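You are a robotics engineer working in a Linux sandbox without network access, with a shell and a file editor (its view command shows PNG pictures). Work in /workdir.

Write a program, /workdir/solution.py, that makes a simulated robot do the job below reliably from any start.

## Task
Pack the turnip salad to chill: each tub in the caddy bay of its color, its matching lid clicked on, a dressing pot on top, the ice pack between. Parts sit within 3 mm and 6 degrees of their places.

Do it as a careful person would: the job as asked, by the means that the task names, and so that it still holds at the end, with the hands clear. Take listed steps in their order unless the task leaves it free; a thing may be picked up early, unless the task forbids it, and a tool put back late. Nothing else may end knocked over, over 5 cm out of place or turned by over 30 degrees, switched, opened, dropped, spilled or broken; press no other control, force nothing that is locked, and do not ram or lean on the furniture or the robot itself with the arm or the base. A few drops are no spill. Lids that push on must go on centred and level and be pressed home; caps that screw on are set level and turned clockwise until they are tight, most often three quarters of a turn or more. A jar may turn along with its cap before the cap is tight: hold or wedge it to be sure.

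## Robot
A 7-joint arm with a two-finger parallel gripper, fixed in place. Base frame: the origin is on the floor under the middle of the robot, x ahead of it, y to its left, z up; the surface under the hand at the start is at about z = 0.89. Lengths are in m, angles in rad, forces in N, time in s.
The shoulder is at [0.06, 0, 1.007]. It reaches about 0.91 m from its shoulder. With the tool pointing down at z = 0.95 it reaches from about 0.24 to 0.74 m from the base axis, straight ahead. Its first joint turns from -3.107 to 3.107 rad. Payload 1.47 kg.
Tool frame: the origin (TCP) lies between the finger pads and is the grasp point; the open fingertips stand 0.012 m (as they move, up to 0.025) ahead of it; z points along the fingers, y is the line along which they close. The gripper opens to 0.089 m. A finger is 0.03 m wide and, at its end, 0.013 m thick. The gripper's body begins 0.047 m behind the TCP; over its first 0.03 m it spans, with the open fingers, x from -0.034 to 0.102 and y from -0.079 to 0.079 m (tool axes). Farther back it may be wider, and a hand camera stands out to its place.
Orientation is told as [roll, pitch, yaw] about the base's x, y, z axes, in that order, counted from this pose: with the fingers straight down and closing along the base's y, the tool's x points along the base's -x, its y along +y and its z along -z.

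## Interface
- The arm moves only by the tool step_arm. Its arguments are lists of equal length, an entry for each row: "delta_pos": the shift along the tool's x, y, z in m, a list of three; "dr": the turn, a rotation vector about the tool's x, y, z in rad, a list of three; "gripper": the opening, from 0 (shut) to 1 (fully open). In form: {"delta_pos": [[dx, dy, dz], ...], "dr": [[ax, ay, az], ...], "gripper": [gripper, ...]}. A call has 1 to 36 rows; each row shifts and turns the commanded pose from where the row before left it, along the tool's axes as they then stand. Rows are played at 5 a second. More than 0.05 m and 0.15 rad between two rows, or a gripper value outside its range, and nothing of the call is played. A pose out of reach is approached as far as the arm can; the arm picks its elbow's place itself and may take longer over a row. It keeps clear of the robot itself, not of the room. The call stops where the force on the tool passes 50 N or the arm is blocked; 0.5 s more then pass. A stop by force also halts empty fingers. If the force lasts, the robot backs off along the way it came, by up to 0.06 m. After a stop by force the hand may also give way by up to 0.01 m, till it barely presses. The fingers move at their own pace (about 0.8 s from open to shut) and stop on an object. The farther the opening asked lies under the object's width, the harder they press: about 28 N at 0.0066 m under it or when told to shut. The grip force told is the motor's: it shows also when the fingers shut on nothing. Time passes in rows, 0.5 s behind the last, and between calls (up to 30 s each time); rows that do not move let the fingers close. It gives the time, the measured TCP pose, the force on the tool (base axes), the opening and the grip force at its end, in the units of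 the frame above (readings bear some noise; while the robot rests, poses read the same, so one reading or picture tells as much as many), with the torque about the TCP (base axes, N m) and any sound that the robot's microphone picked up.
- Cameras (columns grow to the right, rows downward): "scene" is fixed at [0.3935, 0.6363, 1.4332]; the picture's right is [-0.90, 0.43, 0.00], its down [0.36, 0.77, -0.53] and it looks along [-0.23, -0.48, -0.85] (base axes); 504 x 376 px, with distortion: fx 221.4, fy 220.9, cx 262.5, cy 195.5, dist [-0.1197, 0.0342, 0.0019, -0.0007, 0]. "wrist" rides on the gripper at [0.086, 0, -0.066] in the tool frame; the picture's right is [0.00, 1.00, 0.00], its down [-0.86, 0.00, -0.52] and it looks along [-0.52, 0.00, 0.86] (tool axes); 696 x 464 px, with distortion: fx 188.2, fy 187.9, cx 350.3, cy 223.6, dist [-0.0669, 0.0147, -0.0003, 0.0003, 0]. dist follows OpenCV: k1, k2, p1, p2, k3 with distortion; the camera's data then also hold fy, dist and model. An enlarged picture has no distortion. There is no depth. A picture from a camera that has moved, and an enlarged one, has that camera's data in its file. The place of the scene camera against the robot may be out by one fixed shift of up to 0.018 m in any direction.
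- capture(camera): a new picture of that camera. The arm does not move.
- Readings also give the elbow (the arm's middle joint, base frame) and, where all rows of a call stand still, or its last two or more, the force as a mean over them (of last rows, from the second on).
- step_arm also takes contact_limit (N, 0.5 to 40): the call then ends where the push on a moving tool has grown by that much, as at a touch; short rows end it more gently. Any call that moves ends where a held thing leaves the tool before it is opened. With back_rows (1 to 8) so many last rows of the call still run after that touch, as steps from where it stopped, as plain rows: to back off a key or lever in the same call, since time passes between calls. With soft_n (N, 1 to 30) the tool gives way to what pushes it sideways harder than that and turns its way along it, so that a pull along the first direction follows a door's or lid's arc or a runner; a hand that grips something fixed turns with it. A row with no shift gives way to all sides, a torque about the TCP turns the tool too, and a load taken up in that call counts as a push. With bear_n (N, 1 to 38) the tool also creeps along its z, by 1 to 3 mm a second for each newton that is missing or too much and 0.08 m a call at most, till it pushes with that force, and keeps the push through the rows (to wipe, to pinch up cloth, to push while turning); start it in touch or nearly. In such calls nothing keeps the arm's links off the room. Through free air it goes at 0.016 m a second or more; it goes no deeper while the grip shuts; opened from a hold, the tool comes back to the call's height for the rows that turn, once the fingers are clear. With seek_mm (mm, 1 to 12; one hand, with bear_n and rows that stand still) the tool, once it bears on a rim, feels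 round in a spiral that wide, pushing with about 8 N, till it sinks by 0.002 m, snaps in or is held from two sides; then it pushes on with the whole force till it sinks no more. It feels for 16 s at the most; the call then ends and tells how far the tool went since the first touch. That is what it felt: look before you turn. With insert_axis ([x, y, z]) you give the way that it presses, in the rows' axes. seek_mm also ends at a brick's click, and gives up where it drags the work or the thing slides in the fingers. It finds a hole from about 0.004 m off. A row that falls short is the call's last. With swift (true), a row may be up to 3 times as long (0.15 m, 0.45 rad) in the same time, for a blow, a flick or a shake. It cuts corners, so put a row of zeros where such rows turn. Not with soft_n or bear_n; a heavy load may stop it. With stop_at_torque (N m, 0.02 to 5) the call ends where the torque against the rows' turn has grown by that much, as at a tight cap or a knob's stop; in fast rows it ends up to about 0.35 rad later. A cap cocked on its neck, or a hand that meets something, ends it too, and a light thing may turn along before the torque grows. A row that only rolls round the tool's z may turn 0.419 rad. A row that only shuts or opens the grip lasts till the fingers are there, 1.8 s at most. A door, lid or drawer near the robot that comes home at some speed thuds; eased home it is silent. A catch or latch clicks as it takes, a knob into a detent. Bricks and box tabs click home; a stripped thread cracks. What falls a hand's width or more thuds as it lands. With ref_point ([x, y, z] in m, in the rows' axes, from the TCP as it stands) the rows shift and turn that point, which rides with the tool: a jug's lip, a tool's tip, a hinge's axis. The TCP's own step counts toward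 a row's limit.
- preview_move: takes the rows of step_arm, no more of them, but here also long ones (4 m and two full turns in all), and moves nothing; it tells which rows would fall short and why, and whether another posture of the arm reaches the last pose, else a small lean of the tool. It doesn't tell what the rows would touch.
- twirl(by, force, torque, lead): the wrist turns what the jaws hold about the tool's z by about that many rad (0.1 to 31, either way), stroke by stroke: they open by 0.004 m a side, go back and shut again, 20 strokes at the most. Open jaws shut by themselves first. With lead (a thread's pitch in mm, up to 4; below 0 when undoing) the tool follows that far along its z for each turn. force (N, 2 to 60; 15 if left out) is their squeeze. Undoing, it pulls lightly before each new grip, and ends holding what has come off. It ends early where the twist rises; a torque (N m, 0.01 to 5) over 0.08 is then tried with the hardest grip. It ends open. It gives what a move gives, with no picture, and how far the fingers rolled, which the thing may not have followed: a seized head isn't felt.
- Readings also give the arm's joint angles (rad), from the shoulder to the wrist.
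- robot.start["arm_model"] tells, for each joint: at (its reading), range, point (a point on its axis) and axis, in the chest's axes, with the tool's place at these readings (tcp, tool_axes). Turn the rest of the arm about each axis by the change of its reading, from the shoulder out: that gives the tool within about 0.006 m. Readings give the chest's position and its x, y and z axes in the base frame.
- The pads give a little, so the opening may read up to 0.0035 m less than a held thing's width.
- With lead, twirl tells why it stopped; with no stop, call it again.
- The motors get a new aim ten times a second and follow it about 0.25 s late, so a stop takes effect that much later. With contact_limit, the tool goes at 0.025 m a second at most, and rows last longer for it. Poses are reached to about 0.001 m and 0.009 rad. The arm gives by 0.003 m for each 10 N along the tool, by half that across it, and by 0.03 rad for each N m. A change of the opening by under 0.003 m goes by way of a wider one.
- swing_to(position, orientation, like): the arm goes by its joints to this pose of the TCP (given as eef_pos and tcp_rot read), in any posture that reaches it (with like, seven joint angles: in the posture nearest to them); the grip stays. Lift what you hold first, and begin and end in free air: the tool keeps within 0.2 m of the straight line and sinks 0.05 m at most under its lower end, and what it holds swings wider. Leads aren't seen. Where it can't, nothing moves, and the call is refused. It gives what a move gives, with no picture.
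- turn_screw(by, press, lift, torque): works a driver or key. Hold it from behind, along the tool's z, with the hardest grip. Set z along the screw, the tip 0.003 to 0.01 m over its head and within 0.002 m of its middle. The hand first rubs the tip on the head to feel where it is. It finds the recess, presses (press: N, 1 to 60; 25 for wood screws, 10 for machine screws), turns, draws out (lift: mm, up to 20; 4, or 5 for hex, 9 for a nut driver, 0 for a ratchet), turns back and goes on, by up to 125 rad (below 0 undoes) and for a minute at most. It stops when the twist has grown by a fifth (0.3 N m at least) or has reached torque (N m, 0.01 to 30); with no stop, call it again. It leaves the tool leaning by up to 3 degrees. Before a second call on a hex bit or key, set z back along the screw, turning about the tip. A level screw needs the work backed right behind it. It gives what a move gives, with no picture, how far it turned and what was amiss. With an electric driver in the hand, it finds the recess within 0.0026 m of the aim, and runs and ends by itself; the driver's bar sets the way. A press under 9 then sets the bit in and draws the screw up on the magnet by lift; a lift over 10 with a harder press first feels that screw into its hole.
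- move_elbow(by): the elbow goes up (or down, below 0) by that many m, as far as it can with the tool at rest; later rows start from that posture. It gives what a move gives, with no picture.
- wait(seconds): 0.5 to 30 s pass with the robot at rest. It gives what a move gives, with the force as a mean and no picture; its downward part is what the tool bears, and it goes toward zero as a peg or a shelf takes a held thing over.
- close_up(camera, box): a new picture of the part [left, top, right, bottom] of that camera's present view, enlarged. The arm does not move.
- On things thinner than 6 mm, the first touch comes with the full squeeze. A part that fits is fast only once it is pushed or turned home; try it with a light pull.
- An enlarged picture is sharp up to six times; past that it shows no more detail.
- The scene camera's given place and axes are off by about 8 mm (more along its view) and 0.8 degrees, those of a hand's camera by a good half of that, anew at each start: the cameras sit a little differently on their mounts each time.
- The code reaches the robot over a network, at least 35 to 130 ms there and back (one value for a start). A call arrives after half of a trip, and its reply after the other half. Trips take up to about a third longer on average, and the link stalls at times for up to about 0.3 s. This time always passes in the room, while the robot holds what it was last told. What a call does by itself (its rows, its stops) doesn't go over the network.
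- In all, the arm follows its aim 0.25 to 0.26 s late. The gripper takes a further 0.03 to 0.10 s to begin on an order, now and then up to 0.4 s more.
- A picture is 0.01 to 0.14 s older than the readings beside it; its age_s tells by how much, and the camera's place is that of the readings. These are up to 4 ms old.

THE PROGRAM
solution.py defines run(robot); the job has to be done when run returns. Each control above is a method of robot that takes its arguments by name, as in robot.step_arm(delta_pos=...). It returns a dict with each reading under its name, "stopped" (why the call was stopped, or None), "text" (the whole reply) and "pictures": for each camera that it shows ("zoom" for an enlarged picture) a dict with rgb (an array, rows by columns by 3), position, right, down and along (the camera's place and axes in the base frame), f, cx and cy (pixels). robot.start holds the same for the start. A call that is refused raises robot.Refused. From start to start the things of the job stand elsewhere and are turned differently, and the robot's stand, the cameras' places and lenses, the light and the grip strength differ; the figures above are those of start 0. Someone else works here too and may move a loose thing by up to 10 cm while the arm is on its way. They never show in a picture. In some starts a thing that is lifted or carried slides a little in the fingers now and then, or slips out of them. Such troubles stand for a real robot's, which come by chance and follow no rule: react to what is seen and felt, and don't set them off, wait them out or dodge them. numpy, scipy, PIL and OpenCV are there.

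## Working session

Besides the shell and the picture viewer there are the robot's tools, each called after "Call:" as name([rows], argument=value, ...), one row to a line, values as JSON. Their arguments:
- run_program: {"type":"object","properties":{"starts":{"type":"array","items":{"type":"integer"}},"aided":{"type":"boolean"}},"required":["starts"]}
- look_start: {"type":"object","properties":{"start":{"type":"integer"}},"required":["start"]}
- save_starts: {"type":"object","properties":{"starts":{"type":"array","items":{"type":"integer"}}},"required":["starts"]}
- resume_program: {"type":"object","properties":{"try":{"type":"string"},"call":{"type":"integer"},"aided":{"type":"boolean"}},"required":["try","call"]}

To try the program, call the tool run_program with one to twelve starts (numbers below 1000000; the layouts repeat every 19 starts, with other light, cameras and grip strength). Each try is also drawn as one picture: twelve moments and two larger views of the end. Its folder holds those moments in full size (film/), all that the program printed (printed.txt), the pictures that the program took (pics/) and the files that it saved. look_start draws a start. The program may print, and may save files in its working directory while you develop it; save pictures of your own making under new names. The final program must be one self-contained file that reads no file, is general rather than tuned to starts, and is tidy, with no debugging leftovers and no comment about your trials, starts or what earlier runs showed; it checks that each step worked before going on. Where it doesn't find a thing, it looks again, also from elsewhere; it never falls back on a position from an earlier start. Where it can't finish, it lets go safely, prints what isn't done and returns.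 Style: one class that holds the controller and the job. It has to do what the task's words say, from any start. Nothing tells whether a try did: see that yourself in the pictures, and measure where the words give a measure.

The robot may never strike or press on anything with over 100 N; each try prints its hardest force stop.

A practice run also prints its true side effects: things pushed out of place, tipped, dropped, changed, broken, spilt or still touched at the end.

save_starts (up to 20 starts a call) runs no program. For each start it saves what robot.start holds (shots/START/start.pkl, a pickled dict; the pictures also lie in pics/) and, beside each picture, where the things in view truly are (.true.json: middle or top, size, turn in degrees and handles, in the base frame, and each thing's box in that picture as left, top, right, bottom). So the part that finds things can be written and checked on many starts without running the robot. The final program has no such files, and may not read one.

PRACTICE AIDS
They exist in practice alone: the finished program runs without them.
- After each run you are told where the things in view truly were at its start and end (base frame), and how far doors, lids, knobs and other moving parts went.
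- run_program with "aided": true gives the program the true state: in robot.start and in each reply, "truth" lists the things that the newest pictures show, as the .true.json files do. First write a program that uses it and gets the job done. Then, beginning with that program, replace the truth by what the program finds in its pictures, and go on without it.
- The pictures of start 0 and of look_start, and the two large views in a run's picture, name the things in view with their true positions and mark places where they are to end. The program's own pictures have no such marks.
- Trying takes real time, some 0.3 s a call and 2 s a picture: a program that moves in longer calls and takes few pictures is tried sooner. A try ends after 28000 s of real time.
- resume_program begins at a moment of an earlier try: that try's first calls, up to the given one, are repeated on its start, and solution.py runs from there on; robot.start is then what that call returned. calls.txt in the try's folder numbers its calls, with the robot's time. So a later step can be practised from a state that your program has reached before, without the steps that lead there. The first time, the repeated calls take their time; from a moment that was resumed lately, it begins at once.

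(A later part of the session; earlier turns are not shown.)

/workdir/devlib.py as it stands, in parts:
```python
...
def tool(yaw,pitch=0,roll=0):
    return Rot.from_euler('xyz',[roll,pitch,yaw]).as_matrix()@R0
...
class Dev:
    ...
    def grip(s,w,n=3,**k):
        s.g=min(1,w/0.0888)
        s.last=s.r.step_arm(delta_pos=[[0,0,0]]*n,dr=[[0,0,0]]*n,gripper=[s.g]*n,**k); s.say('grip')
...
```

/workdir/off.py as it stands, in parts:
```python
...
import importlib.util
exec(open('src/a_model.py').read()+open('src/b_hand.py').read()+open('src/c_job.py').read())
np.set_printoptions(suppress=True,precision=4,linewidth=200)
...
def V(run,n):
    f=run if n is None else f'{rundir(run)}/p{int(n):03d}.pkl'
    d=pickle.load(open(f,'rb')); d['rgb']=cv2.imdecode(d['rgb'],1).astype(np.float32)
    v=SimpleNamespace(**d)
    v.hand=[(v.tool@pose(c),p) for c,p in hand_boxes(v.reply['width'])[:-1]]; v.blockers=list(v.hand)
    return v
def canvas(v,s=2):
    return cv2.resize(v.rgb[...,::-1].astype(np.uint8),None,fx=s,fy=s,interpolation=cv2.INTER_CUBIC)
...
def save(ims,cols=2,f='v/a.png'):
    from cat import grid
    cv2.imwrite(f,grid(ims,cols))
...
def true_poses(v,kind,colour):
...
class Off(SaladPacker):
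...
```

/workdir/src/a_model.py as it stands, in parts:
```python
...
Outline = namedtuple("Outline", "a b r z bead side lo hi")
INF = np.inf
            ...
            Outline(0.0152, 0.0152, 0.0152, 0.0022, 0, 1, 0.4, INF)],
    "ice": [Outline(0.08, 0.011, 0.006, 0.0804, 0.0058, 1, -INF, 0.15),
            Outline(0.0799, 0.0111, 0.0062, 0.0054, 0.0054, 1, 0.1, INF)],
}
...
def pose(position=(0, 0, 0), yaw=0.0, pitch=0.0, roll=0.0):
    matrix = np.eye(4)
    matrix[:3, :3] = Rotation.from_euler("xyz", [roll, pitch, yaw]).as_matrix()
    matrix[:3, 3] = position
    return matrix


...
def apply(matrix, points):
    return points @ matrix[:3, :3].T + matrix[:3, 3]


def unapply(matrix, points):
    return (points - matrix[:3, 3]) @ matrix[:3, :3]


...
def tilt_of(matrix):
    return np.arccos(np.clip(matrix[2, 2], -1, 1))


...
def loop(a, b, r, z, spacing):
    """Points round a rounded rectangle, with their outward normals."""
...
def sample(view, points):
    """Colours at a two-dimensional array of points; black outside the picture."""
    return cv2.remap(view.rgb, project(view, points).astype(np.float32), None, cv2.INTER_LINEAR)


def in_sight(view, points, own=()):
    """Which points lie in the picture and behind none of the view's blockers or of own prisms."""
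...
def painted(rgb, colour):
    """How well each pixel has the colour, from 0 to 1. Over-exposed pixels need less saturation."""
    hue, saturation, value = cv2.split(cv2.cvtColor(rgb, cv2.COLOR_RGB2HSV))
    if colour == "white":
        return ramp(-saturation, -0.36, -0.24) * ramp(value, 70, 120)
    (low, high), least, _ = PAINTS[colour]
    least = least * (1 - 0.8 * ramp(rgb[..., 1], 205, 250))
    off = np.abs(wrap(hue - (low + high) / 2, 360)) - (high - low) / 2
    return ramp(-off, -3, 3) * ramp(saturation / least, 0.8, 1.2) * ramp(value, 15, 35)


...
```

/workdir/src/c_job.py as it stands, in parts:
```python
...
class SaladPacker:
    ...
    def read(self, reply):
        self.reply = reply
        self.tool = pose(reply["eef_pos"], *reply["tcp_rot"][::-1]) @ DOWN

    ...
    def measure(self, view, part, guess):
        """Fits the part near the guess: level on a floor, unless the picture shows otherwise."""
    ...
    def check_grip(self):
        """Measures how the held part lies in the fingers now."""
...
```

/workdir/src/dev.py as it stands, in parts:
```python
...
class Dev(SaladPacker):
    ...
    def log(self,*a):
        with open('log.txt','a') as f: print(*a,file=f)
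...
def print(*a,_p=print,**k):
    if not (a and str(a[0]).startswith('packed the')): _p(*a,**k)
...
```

```bash
cd /workdir && cat > t14.py <<'E'
from off import *
ims=[]
for a in sys.argv[1:]:
    run,n=a.split(':')
    v=V(run,int(n)); im=canvas(v,1); cv2.putText(im,a,(5,20),0,.6,(0,0,255),2); ims.append(im)
save(ims,3)
E
python3 t14.py 015_start2:76 015_start4:76 015_start16:76 015_start5:81 015_start9:78 015_start11:84
```

```text
(no output)
```

View /workdir/v/a.png

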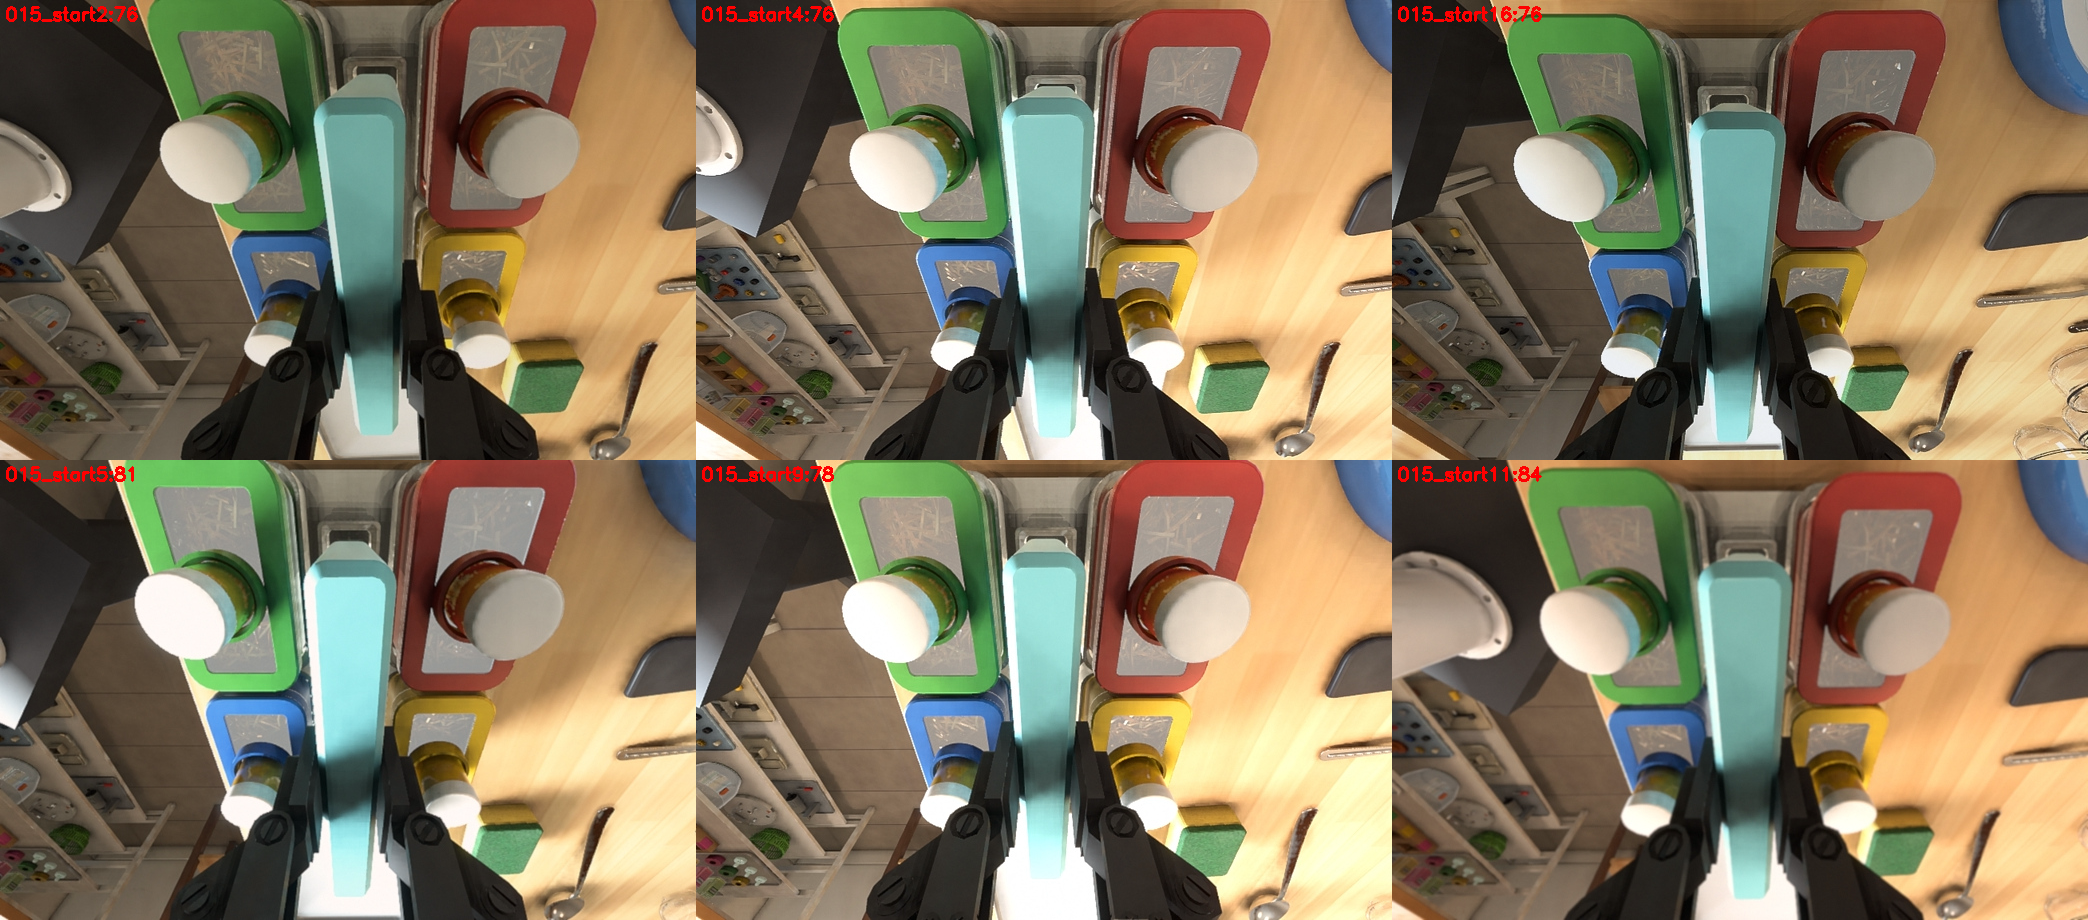

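```bash
cd /workdir && grep -h -E "update ice" runs/01[45]*/log.txt | awk '{print $6,$8,$12,$14}' | head -0; for d in runs/01[45]*; do grep -E "update ice" $d/log.txt | sed "s|^|${d:5} |" | awk 'NR<=3 || 1' | cut -c1-130 | (head -2; tail -2); done | head -70; python3 t14.py 015_start2:74 015_start4:74 015_start16:79 015_start5:91 015_start5:14 015_start16:84
```

```text
014_start1   p73 update ice pack True sc 1.00 sp 0.24 z 0.8941 tilt 0.0 err [0.7 0.1 0.1] yaw -0.5 truetilt 0
014_start1   p76 update ice pack True sc 1.00 sp 0.24 z 0.8993 tilt 0.0 err [ 0.6 -0.3  0.3] yaw -0.3 truetilt 0
014_start7   p73 update ice pack True sc 1.00 sp 0.24 z 0.8944 tilt 0.0 err [ 0.6 -0.4  0.4] yaw -0.4 truetilt 0
014_start7   p76 update ice pack True sc 1.00 sp 0.25 z 0.8996 tilt 0.0 err [0.6 0.4 0.6] yaw 0.2 truetilt 0
015_start11   p9 update ice pack True sc 0.91 sp 0.22 z 0.8941 tilt 0.0 err [ 0.1 -0.5  0.1] yaw -0.0 truetilt 0
015_start11   p82 update ice pack True sc 1.00 sp 0.24 z 0.8941 tilt 0.0 err [ 0.3 -0.2  0.1] yaw -0.1 truetilt 0
015_start13   p9 update ice pack True sc 0.78 sp 0.21 z 0.8944 tilt 0.0 err [-0.4 -0.2  0.4] yaw -0.6 truetilt 0
015_start13   p74 update ice pack True sc 1.00 sp 0.25 z 0.8944 tilt 0.0 err [-0.3 -0.5  0.4] yaw -0.6 truetilt 0
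015_start14   p9 update ice pack True sc 0.97 sp 0.22 z 0.8939 tilt 0.0 err [-0.2 -0.1 -0.1] yaw -0.4 truetilt 0
015_start14   p76 update ice pack True sc 1.00 sp 0.28 z 0.8939 tilt 0.0 err [ 0.   0.2 -0.1] yaw -0.4 truetilt 0
015_start15   p9 update ice pack True sc 0.99 sp 0.21 z 0.8941 tilt 0.0 err [-0.4 -0.5  0.1] yaw 0.4 truetilt 0
015_start15   p76 update ice pack True sc 1.00 sp 0.25 z 0.8941 tilt 0.0 err [-0.3 -0.5  0.1] yaw 0.4 truetilt 0
015_start16   p9 update ice pack True sc 0.88 sp 0.22 z 0.8937 tilt 0.0 err [ 0.1 -0.3 -0.3] yaw 0.1 truetilt 0
015_start16   p74 update ice pack True sc 0.98 sp 0.29 z 0.8937 tilt 0.0 err [ 0.9  0.2 -0.3] yaw -0.0 truetilt 0
015_start17   p9 update ice pack True sc 0.84 sp 0.23 z 0.8948 tilt 0.0 err [-0.5 -0.3  0.8] yaw -0.2 truetilt 0
015_start17   p76 update ice pack True sc 1.00 sp 0.31 z 0.8948 tilt 0.0 err [-0.5  0.1  0.8] yaw -0.2 truetilt 0
015_start2   p9 update ice pack True sc 0.88 sp 0.23 z 0.8941 tilt 0.0 err [-0.5 -0.2  0.1] yaw 0.2 truetilt 0
015_start2   p74 update ice pack True sc 0.99 sp 0.35 z 0.8941 tilt 0.0 err [0.  0.4 0.1] yaw 0.1 truetilt 0
015_start3   p9 update ice pack True sc 0.88 sp 0.22 z 0.8944 tilt 0.0 err [ 0.  -0.2  0.4] yaw -0.0 truetilt 0
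015_start3   p74 update ice pack True sc 0.97 sp 0.31 z 0.8944 tilt 0.0 err [ 0.6 -0.   0.4] yaw 0.1 truetilt 0
015_start4   p9 update ice pack True sc 0.85 sp 0.22 z 0.8946 tilt 0.0 err [-0.4  0.2  0.6] yaw -0.4 truetilt 0
015_start4   p74 update ice pack True sc 1.00 sp 0.25 z 0.8946 tilt 0.0 err [-0.2 -0.1  0.6] yaw -0.4 truetilt 0
015_start5   p9 update ice pack False sc 0.09 sp 0.78 z 0.8938 tilt 0.0 err [-10.9  11.1  -0.2] yaw -0.1 truetilt 0
015_start5   p11 update ice pack False sc 0.31 sp 14.09 z 0.8221 tilt 8.5 err [ -8.6   6.7 -72.4] yaw 0.2 truetilt 0
015_start6   p9 update ice pack True sc 0.87 sp 0.24 z 0.8938 tilt 0.0 err [ 0.7 -0.  -0.2] yaw 0.0 truetilt 0
015_start6   p66 update ice pack True sc 0.93 sp 0.28 z 0.8898 tilt 0.0 err [-0.8 -1.7 -4.2] yaw -0.1 truetilt 0
015_start9   p9 update ice pack False sc 0.08 sp 10.00 z 0.8938 tilt 0.0 err [-11.7  14.5  -0.2] yaw -0.0 truetilt 0
015_start9   p11 update ice pack True sc 0.96 sp 0.17 z 0.8938 tilt 0.0 err [ 0.3  0.5 -0.2] yaw 0.1 truetilt 0
```

View /workdir/v/a.png

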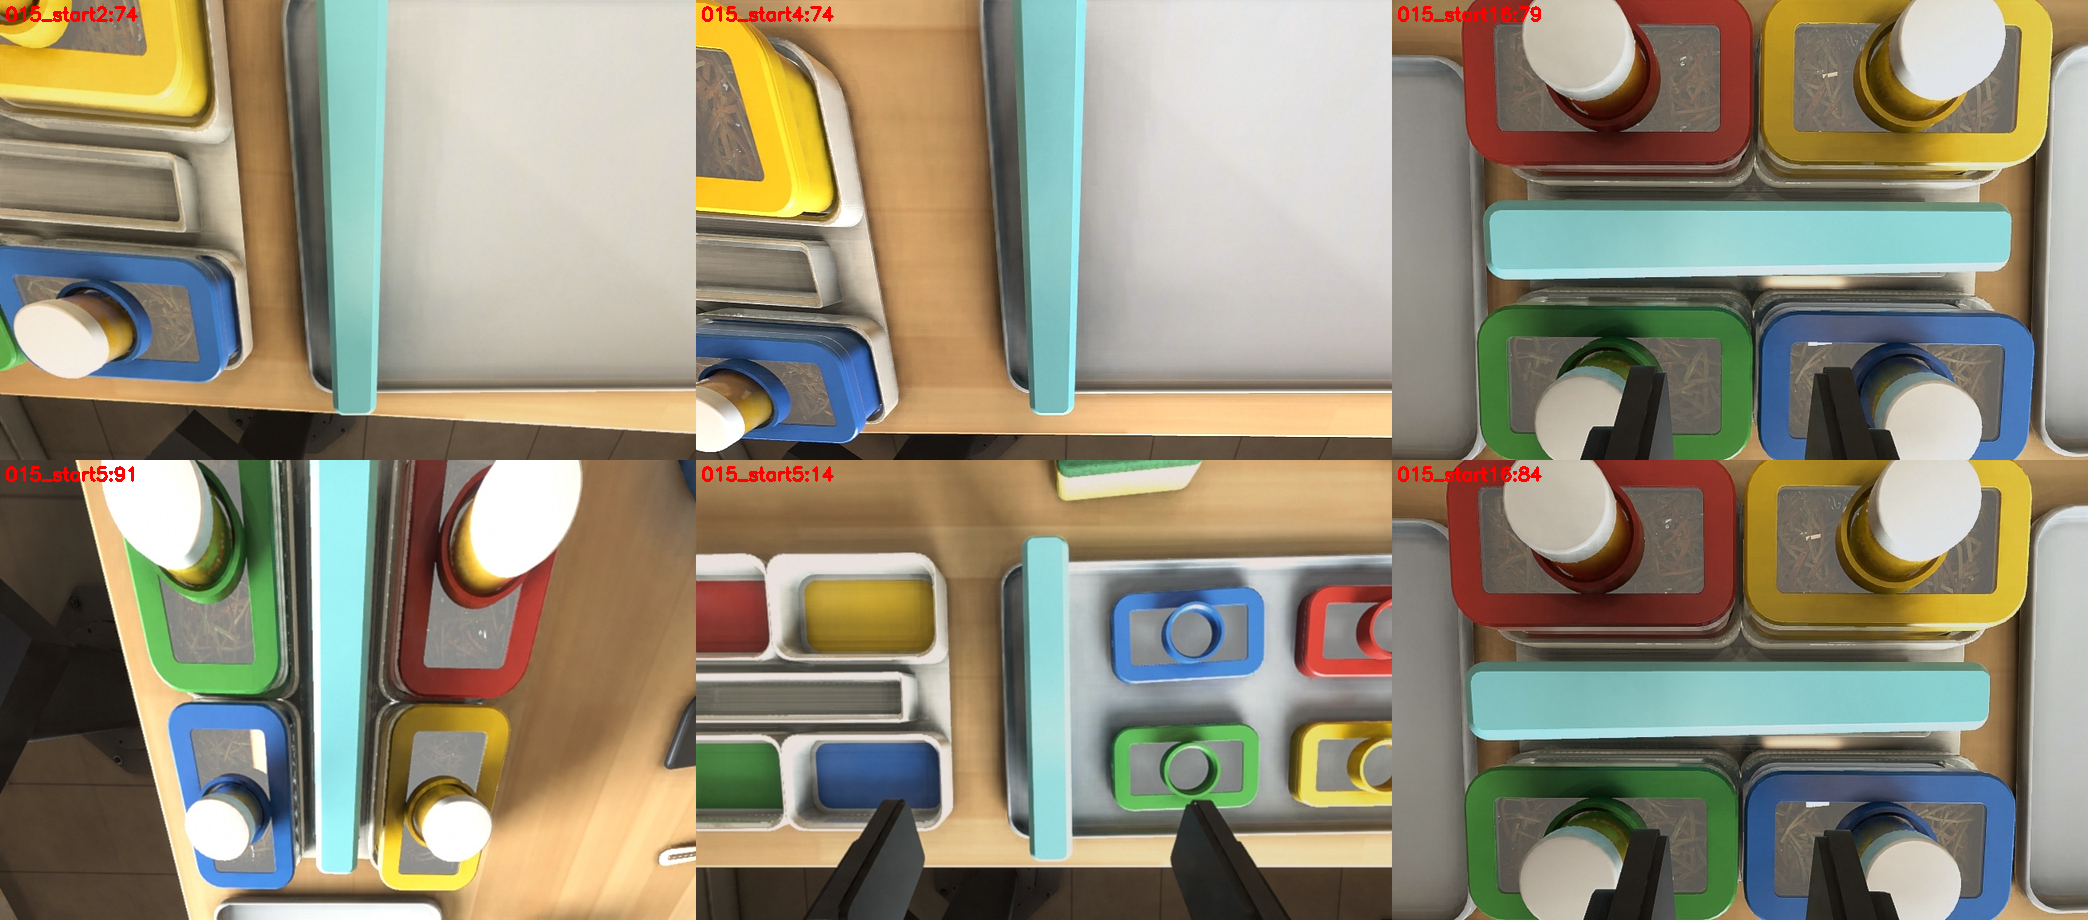

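```bash
cd /workdir && cp -r src src_v3 && cat > t15.py <<'E'
# evaluate ice edge models on standing / in-slot / in-hand pictures
from off import *
import off, re
from multiprocessing import Pool
def cases():
    C=[]
    for d in sorted(glob.glob('runs/01[3-9]*')):
        first=True
        for l in open(d+'/log.txt'):
            if l.startswith('STEP'): first=True
            m=re.match(r'  p(\d+) (update|hover|discover) ice',l)
            if m: C.append((d[5:],int(m[1]),m[2]))
            m=re.match(r'  p(\d+) grip ice',l)
            if m and first: C.append((d[5:],int(m[1]),'grip')); first=False
    return C
def work(c):
    v=V(c[0],c[1]); o=Off(v); p=o.ice
    if 'ice pack' not in v.T: return None
    t=v.T['ice pack']; T=true_poses(v,'ice','mint')[0]
    if t.get('tilt',0)>1: return None
    rng=np.random.default_rng(c[1]); out=[]
    if c[2]=='grip':
        o.picture_of=lambda *a: v; g0=v.grip.copy()
        for k in range(3):
            o.grip=pose((0,0,-.003*k))@g0
            try: o.check_grip(); P=v.tool@o.grip; sc=1
            except RuntimeError: P=v.tool@o.grip; sc=0
            out.append([*unapply(T,apply(P,np.array([0,0,.043])))*1000-(0,0,43),np.degrees(tilt_of(P)),sc,0])
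    else:
        for k in range(3):
            s=.002 if c[2]!='discover' else .003
            G=T@pose((rng.uniform(-s,s),rng.uniform(-s,s),0),rng.uniform(-1,1)*s*12); p.pose=G
            r=o.measure(v,p,G); P=r.pose
            out.append([*unapply(T,apply(P,np.array([0,0,.043])))*1000-(0,0,43),np.degrees(tilt_of(P)),r.score,r.spread*1000])
    return c,np.array(out),T[2,3]>.897 and c[2]!='grip'
if __name__=='__main__':
    R=[r for r in Pool(2).map(work,cases()) if r]
    for kind in ('update','hover','discover','grip'):
        for slot in (0,1):
            a=[r[1] for r in R if r[0][2]==kind and r[2]==slot]
            if not a: continue
            a=np.abs(np.vstack(a)); print(kind,'slot' if slot else '',len(a),'med',np.median(a,0).round(2),'p95',np.percentile(a,95,0).round(2),'minscore',a[:,4].min().round(2),'p10',np.percentile(a[:,4],10).round(2))
    if len(sys.argv)>1:
        for c,a,s in R:
            if np.abs(a[:,:2]).max()>1.3 or np.abs(a[:,2]).max()>2 or a[:,4].min()<float(sys.argv[1]): print(c,s,a.round(2).tolist())
E
time python3 t15.py
```

```text
Traceback (most recent call last):
  File "/workdir/t15.py", line 37, in <module>
    R=[r for r in Pool(2).map(work,cases()) if r]
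                                   ~~~~~^^
  File "/workdir/t15.py", line 9, in cases
    for l in open(d+'/log.txt'):
             ~~~~^^^^^^^^^^^^^^
FileNotFoundError: [Errno 2] No such file or directory: 'runs/013_start1/log.txt'

real	0m1.544s
user	0m1.134s
sys	0m0.148s
```

```bash
cd /workdir && sed -i 's/01\[3-9\]/01[4-9]/' t15.py && time python3 t15.py
```

```text
update  132 med [0.5  0.29 0.19 0.   0.98 0.26] p95 [13.73  2.22 27.84  4.96  1.    1.5 ] minscore 0.53 p10 0.75
update slot 69 med [0.31 0.35 0.34 0.   1.   0.26] p95 [14.41  0.82 28.11  5.62  1.    1.75] minscore 0.57 p10 0.69
hover  6 med [0.15 0.24 0.28 0.   1.   0.19] p95 [0.2  0.39 0.41 0.   1.   0.19] minscore 1.0 p10 1.0
discover  66 med [0.3  0.42 0.19 0.   0.78 0.25] p95 [1.42 0.99 0.84 0.   0.99 0.31] minscore 0.49 p10 0.63
grip  75 med [2.62 0.51 3.28 2.51 1.   0.  ] p95 [4.49 1.64 5.65 4.01 1.   0.  ] minscore 1.0 p10 1.0
real	2m31.248s
user	4m41.471s
sys	0m0.320s
```

```bash
cd /workdir && cat > t16.py <<'E'
# gradient profile across the ice's top edges, per side, with the true pose
from off import *
import matplotlib; matplotlib.use('Agg'); import matplotlib.pyplot as plt
A=sys.argv[1:]; fig,ax=plt.subplots(len(A),4,figsize=(18,2.2*len(A)))
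for i,a in enumerate(A):
    run,n=a.split(':'); v=V(run,int(n)); T=true_poses(v,'ice','mint')[0]
    pts,out=loop(.08,.011,.006,.083,.002); eye=unapply(T,v.camera[:3,3])
    for k,d in enumerate([(1,0),(-1,0),(0,1),(0,-1)]):
        sel=out[:,:2]@d>.999; P=pts[sel]; N=out[sel]
        ok=in_sight(v,apply(T,P)); P=P[ok];N=N[ok]
        if not len(P): continue
        s=np.arange(-.008,.005,.0001)
        # walk over the surface: top face, chamfer, then on outward at the chamfer's lower height
        L=P[:,None]+s[None,:,None]*N[:,None]; L[...,2]=.083+np.clip(-s,0,.003)
        pr=sample(v,apply(T,L)).mean(0)
        for c,col in enumerate('rgb'): ax[i,k].plot(s*1000,pr[:,c],col)
        lean=((eye-P)*N).sum(1)/(eye-P)[:,2]
        ax[i,k].set_title(f'{a} side {d} lean {lean.mean():.2f}',fontsize=9); ax[i,k].axvline(0,c='k',lw=.5); ax[i,k].axvline(-3,c='k',lw=.5)
plt.tight_layout(); plt.savefig('v/a.png',dpi=90)
E
python3 t16.py 015_start2:76 015_start16:76 015_start5:14 015_start5:98 015_start2:74 015_start2:9 015_start17:76
```

```text
Traceback (most recent call last):
  File "/workdir/t16.py", line 3, in <module>
    import matplotlib; matplotlib.use('Agg'); import matplotlib.pyplot as plt
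    ^^^^^^^^^^^^^^^^^
ModuleNotFoundError: No module named 'matplotlib'
```

View /workdir/v/a.png

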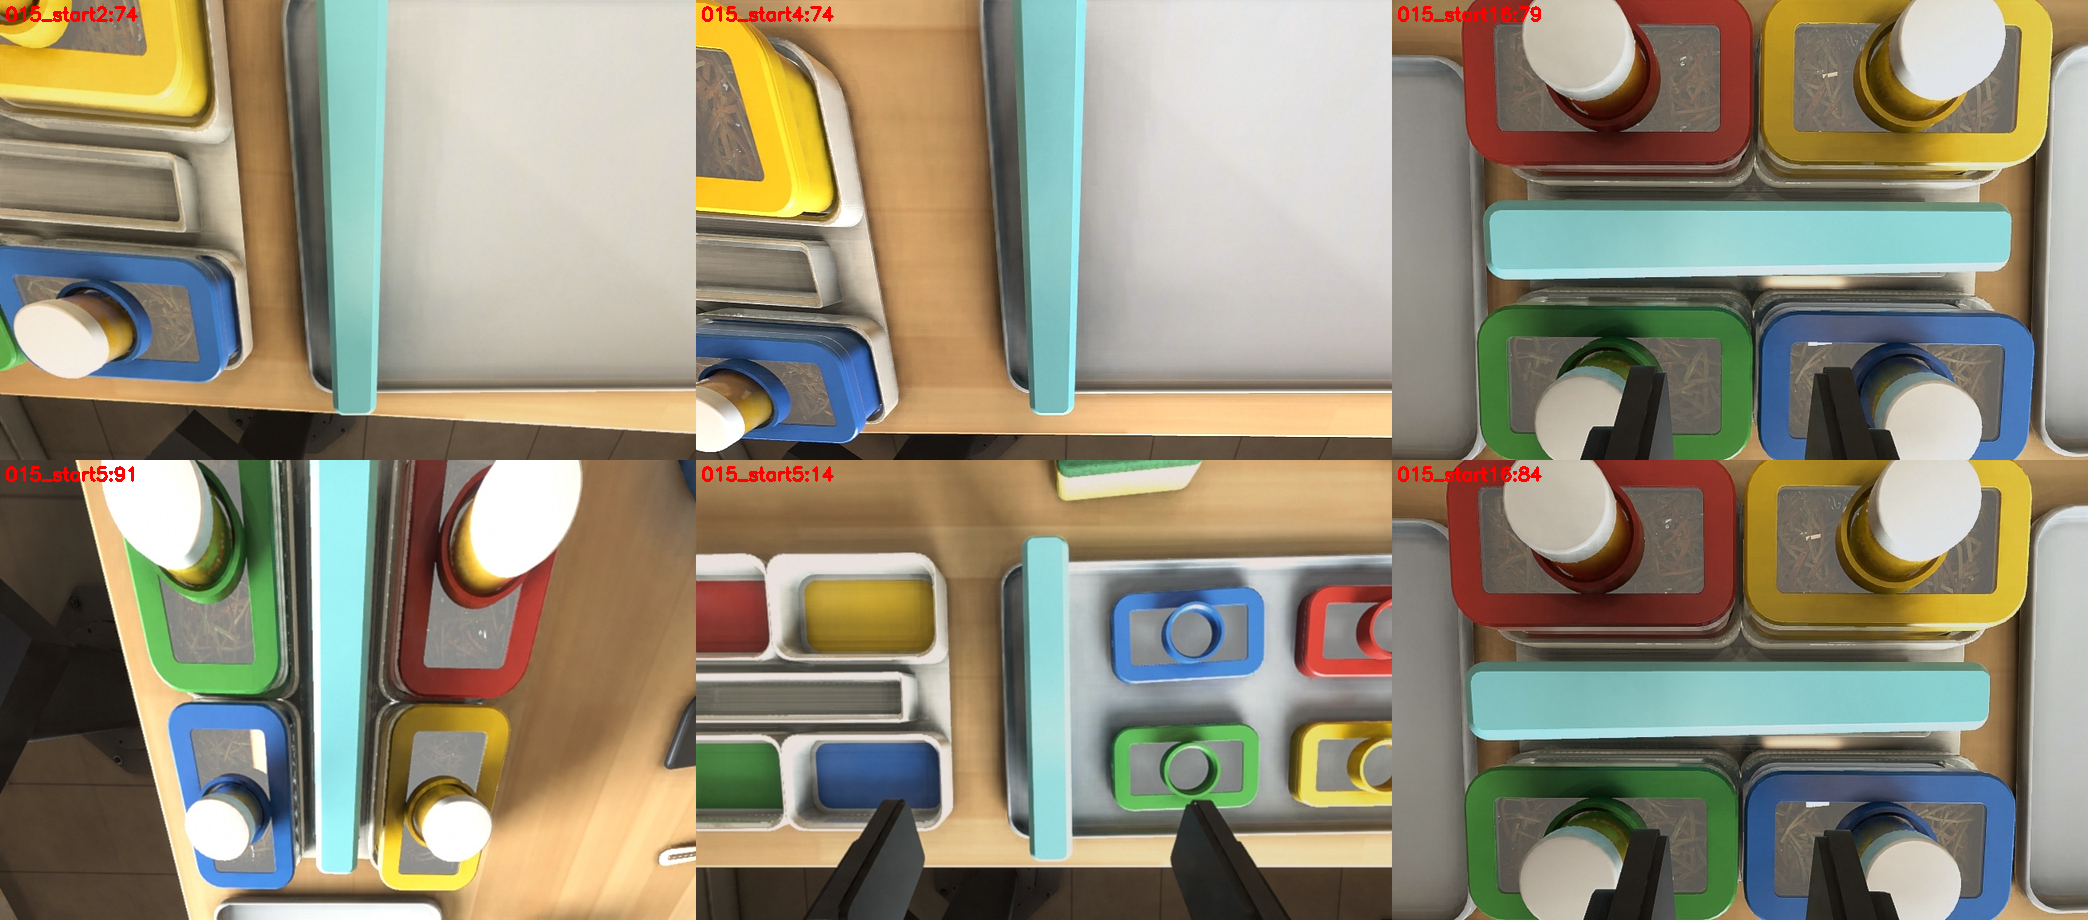

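```bash
cd /workdir && cat > t16.py <<'E'
from off import *
A=sys.argv[1:]; ims=[]
for i,a in enumerate(A):
    run,n=a.split(':'); v=V(run,int(n)); T=true_poses(v,'ice','mint')[0]
    pts,out=loop(.08,.011,.006,.083,.002); eye=unapply(T,v.camera[:3,3])
    for k,d in enumerate([(1,0),(-1,0),(0,1),(0,-1)]):
        im=np.full((150,390,3),255,np.uint8); ims.append(im)
        sel=out[:,:2]@d>.999; P=pts[sel]; N=out[sel]
        ok=in_sight(v,apply(T,P)); P=P[ok];N=N[ok]
        if not len(P): continue
        s=np.arange(-.008,.005,.0001)
        L=P[:,None]+s[None,:,None]*N[:,None]; L[...,2]=.083+np.clip(-s,0,.003)
        pr=sample(v,apply(T,L)).mean(0)
        for x in (150,240): cv2.line(im,(x,0),(x,150),(0,0,0),1)
        for c,col in enumerate([(0,0,255),(0,160,0),(255,0,0)]): cv2.polylines(im,[np.c_[np.arange(len(s))*3,149-pr[:,c]*.5].astype(np.int32)],False,col,1,cv2.LINE_AA)
        lean=((eye-P)*N).sum(1)/(eye-P)[:,2]
        cv2.putText(im,f'{a} {d} lean {lean.mean():.2f}',(3,14),0,.45,(0,0,0),1); cv2.rectangle(im,(0,0),(389,149),(128,128,128))
save(ims,4)
E
python3 t16.py 015_start2:76 015_start16:76 015_start5:14 015_start5:98 015_start2:74 015_start2:9 015_start17:76
```

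```text
(no output)
```

View /workdir/v/a.png

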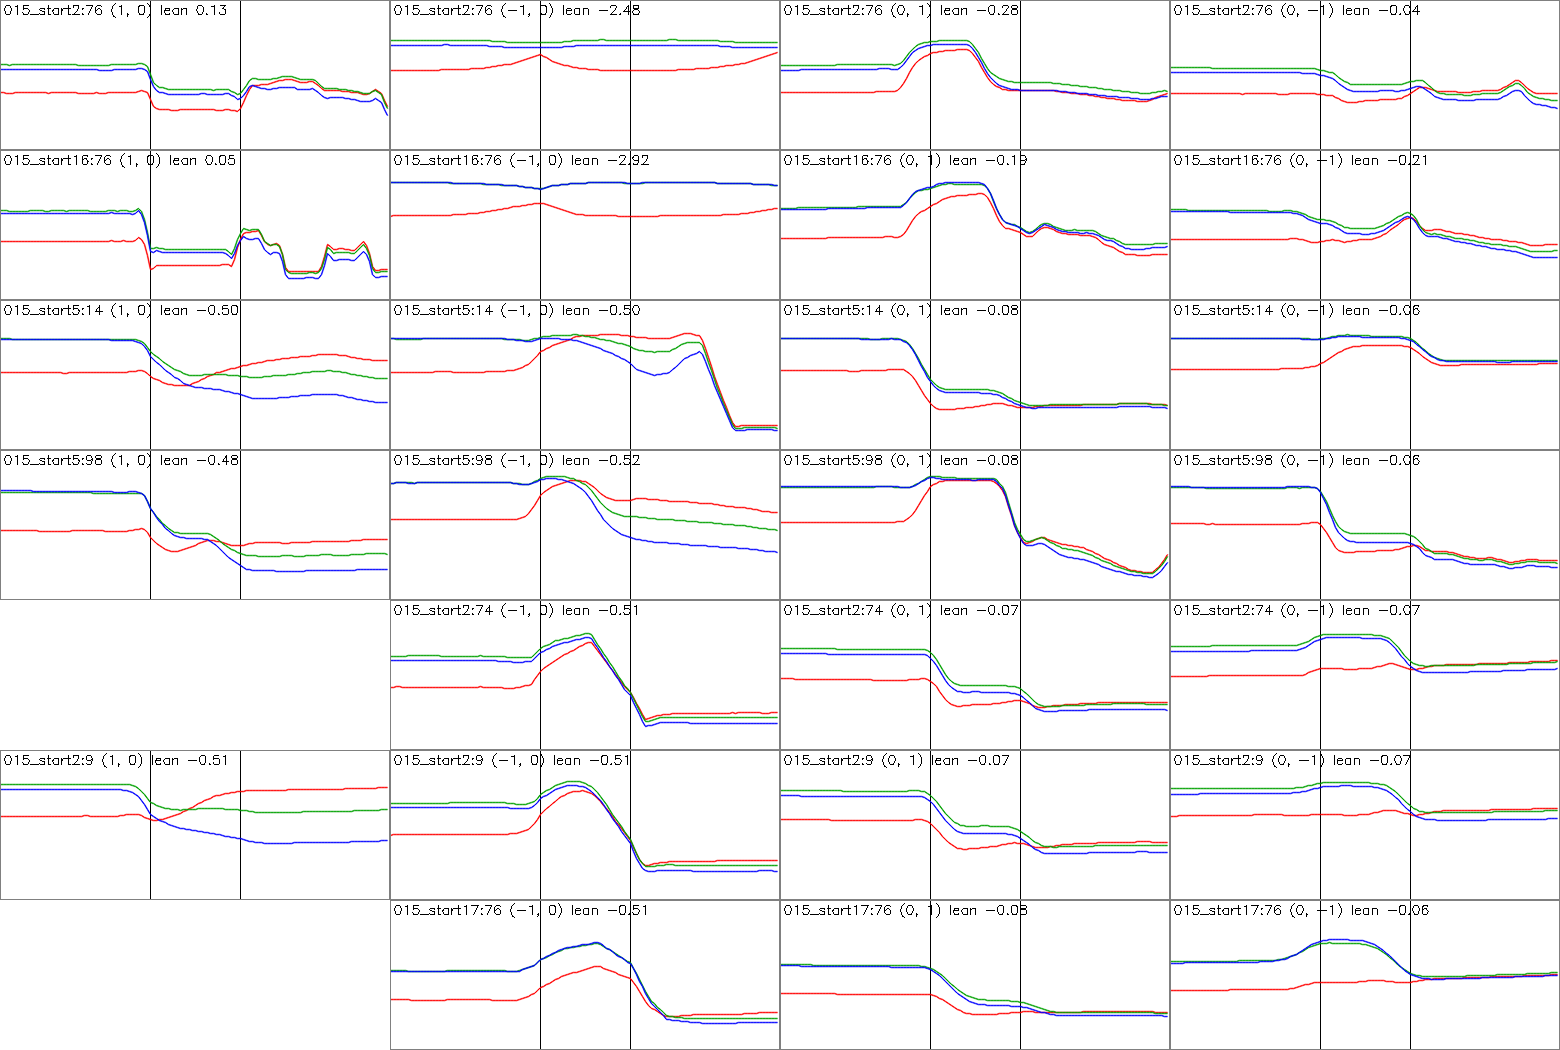

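```bash
cd /workdir && python3 - <<'E'
s=open('src/a_model.py').read()
s=s.replace('''    "ice": [Outline(0.08, 0.011, 0.006, 0.0804, 0.0058, 1, -INF, 0.15),
            Outline(0.0799, 0.0111, 0.0062, 0.0054, 0.0054, 1, 0.1, INF)],''','''    "ice": [Outline(0.08, 0.011, 0.006, 0.083, 0, 1, -0.7, INF),
            Outline(0.077, 0.008, 0.003, 0.086, 0, 1, -INF, INF),
            Outline(0.0799, 0.0111, 0.0062, 0.0054, 0.0054, 1, 0.1, INF)],''')
s=s.replace('''    if colour == "white":
        strength = np.linalg.norm''','''    if kind in ("pot", "ice"):
        strength = np.linalg.norm''')
open('src/a_model.py','w').write(s)
E
time python3 t15.py 0.6
```

```text
update  132 med [0.5  0.33 0.19 0.   0.87 0.23] p95 [7.92 2.79 4.19 0.   1.   0.38] minscore 0.39 p10 0.63
update slot 69 med [0.79 0.44 0.33 0.   0.97 0.25] p95 [13.41  7.04 24.55 13.05  0.98  0.89] minscore 0.51 p10 0.72
hover  6 med [0.42 0.14 0.28 0.   0.96 0.18] p95 [0.54 0.25 0.41 0.   0.97 0.19] minscore 0.95 p10 0.95
discover  66 med [0.27 0.29 0.19 0.   0.77 0.21] p95 [1.88 1.46 0.77 0.   0.94 0.27] minscore 0.52 p10 0.6
grip  75 med [0.22 0.31 0.29 0.49 1.   0.  ] p95 [0.94 0.71 1.02 1.12 1.   0.  ] minscore 1.0 p10 1.0
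('014_start1', 76, 'update') True [[13.79, 8.62, 27.27, 10.98, 0.81, 0.79], [0.7, 0.01, 0.34, 0.0, 0.81, 0.26], [13.63, 7.39, 27.35, 10.02, 0.82, 0.73]]
('014_start1', 81, 'update') True [[5.58, 2.29, 16.09, 15.71, 0.73, 0.54], [1.34, -0.07, 0.34, 0.0, 0.8, 0.27], [0.24, -0.08, 0.34, 0.0, 0.92, 0.27]]
('014_start7', 76, 'update') True [[9.15, -6.35, 17.24, 10.3, 0.67, 0.89], [0.86, -0.66, 0.61, 0.0, 0.84, 0.3], [9.2, -6.51, 17.37, 10.54, 0.67, 0.89]]
('015_start11', 82, 'update') False [[0.5, -0.28, 0.13, 0.0, 1.0, 0.21], [0.5, -0.28, 0.13, 0.0, 1.0, 0.21], [-6.96, -0.26, 0.13, 0.0, 0.87, 0.32]]
('015_start14', 76, 'update') False [[0.08, 0.17, -0.13, 0.0, 1.0, 0.23], [0.09, -2.63, -0.13, 0.0, 0.63, 0.28], [0.08, 0.17, -0.13, 0.0, 1.0, 0.23]]
('015_start15', 76, 'update') False [[-0.11, 0.06, 0.12, 0.0, 1.0, 0.22], [-0.06, -1.47, 0.12, 0.0, 0.65, 0.23], [-0.11, 0.06, 0.12, 0.0, 1.0, 0.22]]
('015_start15', 79, 'update') True [[11.2, -3.6, 22.61, 4.06, 0.82, 0.97], [0.35, 0.45, 0.32, 0.0, 0.97, 0.26], [0.35, 0.45, 0.32, 0.0, 0.97, 0.26]]
('015_start16', 74, 'update') False [[-2.91, -0.47, -4.27, 0.0, 0.97, 0.28], [-2.91, -0.47, -4.27, 0.0, 0.97, 0.28], [-2.92, -0.47, -4.27, 0.0, 0.97, 0.28]]
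('015_start16', 76, 'grip') False [[-0.37, 0.01, -1.03, 0.26, 1.0, 0.0], [-1.65, -0.57, 0.71, 1.95, 1.0, 0.0], [-1.07, -0.35, -0.25, 1.11, 1.0, 0.0]]
('015_start17', 6, 'discover') False [[-0.65, 1.46, 0.84, 0.0, 0.6, 0.26], [-0.65, 1.46, 0.84, 0.0, 0.6, 0.26], [-0.65, 1.46, 0.84, 0.0, 0.6, 0.26]]
('015_start17', 9, 'update') False [[-1.34, 0.33, 0.84, 0.0, 0.77, 0.18], [-1.33, 0.33, 0.84, 0.0, 0.77, 0.18], [-1.33, 0.33, 0.84, 0.0, 0.77, 0.18]]
('015_start17', 76, 'update') False [[0.21, 0.55, 0.84, 0.0, 0.97, 0.25], [0.22, -2.26, 0.84, 0.0, 0.63, 0.26], [0.21, 0.55, 0.84, 0.0, 0.97, 0.25]]
('015_start2', 83, 'update') False [[-0.98, -2.83, 0.12, 0.0, 0.56, 0.33], [0.37, -0.03, 0.12, 0.0, 0.99, 0.21], [0.37, -0.03, 0.12, 0.0, 0.99, 0.21]]
('015_start2', 92, 'update') False [[-13.84, -1.21, 0.12, 0.0, 0.39, 0.6], [-1.01, -2.61, 0.12, 0.0, 0.55, 0.29], [-1.01, -2.61, 0.12, 0.0, 0.55, 0.29]]
('015_start2', 101, 'update') False [[0.51, -0.18, 0.12, 0.0, 0.99, 0.22], [-8.24, -0.15, 0.12, 0.0, 0.69, 0.59], [-8.24, -0.15, 0.12, 0.0, 0.69, 0.59]]
('015_start2', 110, 'update') False [[0.37, 0.01, 0.12, 0.0, 0.98, 0.23], [-7.65, 0.03, 0.12, 0.0, 0.75, 0.37], [0.37, 0.01, 0.12, 0.0, 0.98, 0.23]]
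('015_start3', 6, 'discover') False [[-2.49, 0.29, 0.42, 0.0, 0.53, 0.34], [-2.49, 0.29, 0.42, 0.0, 0.53, 0.34], [0.05, 0.27, 0.42, 0.0, 0.72, 0.26]]
('015_start3', 79, 'update') True [[13.09, -5.57, 25.85, 8.52, 0.77, 0.56], [11.6, -5.52, 25.84, 8.59, 0.82, 0.66], [0.24, 0.58, 0.62, 0.0, 0.96, 0.23]]
('015_start3', 84, 'update') True [[0.21, 0.35, 0.62, 0.0, 0.97, 0.24], [14.87, 0.26, 0.62, 0.0, 0.73, 0.57], [0.21, 0.35, 0.62, 0.0, 0.97, 0.24]]
('015_start4', 83, 'update') False [[0.86, -2.69, 0.59, 0.0, 0.63, 0.28], [0.88, 0.11, 0.59, 0.0, 1.0, 0.24], [0.88, 0.11, 0.59, 0.0, 1.0, 0.24]]
('015_start4', 92, 'update') False [[-0.29, -2.78, 0.59, 0.0, 0.64, 0.29], [-0.29, -2.78, 0.59, 0.0, 0.64, 0.29], [-0.29, -2.78, 0.59, 0.0, 0.64, 0.29]]
('015_start4', 110, 'update') False [[-0.16, 0.08, 0.59, 0.0, 1.0, 0.24], [-11.08, -5.81, -20.13, 6.99, 0.79, 0.91], [-0.16, 0.08, 0.59, 0.0, 1.0, 0.24]]
('015_start5', 9, 'update') False [[-1.73, -0.63, -0.16, 0.0, 0.78, 0.21], [-1.73, -0.63, -0.16, 0.0, 0.78, 0.21], [-1.73, -0.63, -0.16, 0.0, 0.78, 0.21]]
('015_start5', 10, 'discover') False [[-1.11, -1.14, -4.16, 0.0, 0.86, 0.19], [0.11, -0.67, -0.16, 0.0, 0.88, 0.16], [0.14, 1.98, -0.16, 0.0, 0.59, 0.21]]
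('015_start5', 13, 'discover') False [[0.2, -0.68, -0.16, 0.0, 0.7, 0.26], [-1.76, -0.67, -0.16, 0.0, 0.67, 0.27], [0.2, -0.68, -0.16, 0.0, 0.71, 0.26]]
('015_start5', 14, 'update') False [[-1.39, -0.36, -0.16, 0.0, 0.85, 0.16], [-1.39, -0.36, -0.16, 0.0, 0.85, 0.16], [-1.39, -0.36, -0.16, 0.0, 0.85, 0.16]]
('015_start5', 79, 'update') False [[-10.17, -8.21, -21.37, 8.19, 0.78, 0.8], [-3.14, -0.92, -0.16, 0.0, 0.92, 0.25], [-3.14, -0.92, -0.16, 0.0, 0.92, 0.25]]
('015_start5', 88, 'update') False [[-3.16, -0.39, -0.16, 0.0, 0.84, 0.31], [-1.81, -0.39, -0.16, 0.0, 0.97, 0.24], [-1.81, -0.39, -0.16, 0.0, 0.97, 0.24]]
('015_start5', 91, 'update') True [[0.48, 1.23, 0.04, 0.0, 0.64, 0.24], [0.48, 1.23, 0.04, 0.0, 0.64, 0.24], [0.52, 2.68, 0.04, 0.0, 0.67, 0.25]]
('015_start5', 98, 'update') True [[13.97, 2.49, 0.04, 0.0, 0.51, 0.31], [0.09, -0.31, 0.04, 0.0, 0.97, 0.16], [0.09, -0.31, 0.04, 0.0, 0.97, 0.16]]
('015_start6', 8, 'discover') False [[-1.9, -0.82, -0.19, 0.0, 0.63, 0.26], [-1.9, -0.82, -0.19, 0.0, 0.63, 0.26], [-0.13, -0.82, -0.19, 0.0, 0.7, 0.25]]
('015_start6', 66, 'update') False [[0.68, -0.25, -0.19, 0.0, 1.0, 0.23], [0.68, -0.25, -0.19, 0.0, 1.0, 0.23], [-3.38, -0.24, -0.19, 0.0, 0.89, 0.39]]
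('015_start6', 75, 'update') False [[-9.68, -3.0, -4.19, 0.0, 0.59, 0.33], [0.22, -0.14, -0.19, 0.0, 1.0, 0.21], [0.22, -0.14, -0.19, 0.0, 1.0, 0.21]]
('015_start6', 76, 'discover') False [[0.08, -0.18, -0.19, 0.0, 0.85, 0.14], [-1.82, -3.05, -0.19, 0.0, 0.52, 0.24], [0.08, -0.18, -0.19, 0.0, 0.85, 0.14]]
('015_start6', 77, 'update') False [[0.27, -0.01, -0.19, 0.0, 0.99, 0.24], [-12.52, -6.08, -21.9, 7.02, 0.69, 0.92], [-5.08, -2.79, -0.19, 0.0, 0.56, 0.35]]
('015_start6', 80, 'update') False [[-1.79, -1.45, -4.19, 0.0, 0.67, 0.25], [0.3, -0.01, -0.19, 0.0, 1.0, 0.24], [0.3, -0.01, -0.19, 0.0, 1.0, 0.24]]
('015_start6', 83, 'update') False [[-4.86, -3.04, -0.19, 0.0, 0.6, 0.36], [-3.79, -0.23, -0.19, 0.0, 0.9, 0.35], [-1.55, -0.24, -0.19, 0.0, 0.9, 0.27]]
('015_start6', 92, 'update') False [[-5.32, -2.79, -0.19, 0.0, 0.58, 0.35], [-4.49, -2.78, -0.19, 0.0, 0.61, 0.36], [-5.39, -2.79, -0.19, 0.0, 0.57, 0.37]]
('015_start6', 99, 'update') True [[8.24, -10.74, 14.34, 14.81, 0.75, 0.9], [7.01, -0.03, 0.01, 0.0, 0.73, 0.53], [8.08, -10.57, 14.12, 14.66, 0.76, 0.81]]
('015_start9', 10, 'discover') False [[-1.63, -1.38, -0.18, 0.0, 0.53, 0.2], [0.33, 0.16, -0.18, 0.0, 0.78, 0.13], [0.33, 0.16, -0.18, 0.0, 0.78, 0.13]]
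('015_start9', 11, 'update') False [[0.06, 0.2, -0.18, 0.0, 0.89, 0.16], [0.19, -2.61, -0.18, 0.0, 0.62, 0.24], [0.0, -1.11, -0.18, 0.0, 0.6, 0.17]]
('015_start9', 80, 'update') True [[5.45, -2.46, 16.28, 14.43, 0.81, 1.31], [0.79, 0.39, 0.02, 0.0, 0.94, 0.25], [0.79, 0.39, 0.02, 0.0, 0.94, 0.25]]
real	0m59.417s
user	1m56.236s
sys	0m0.258s
```

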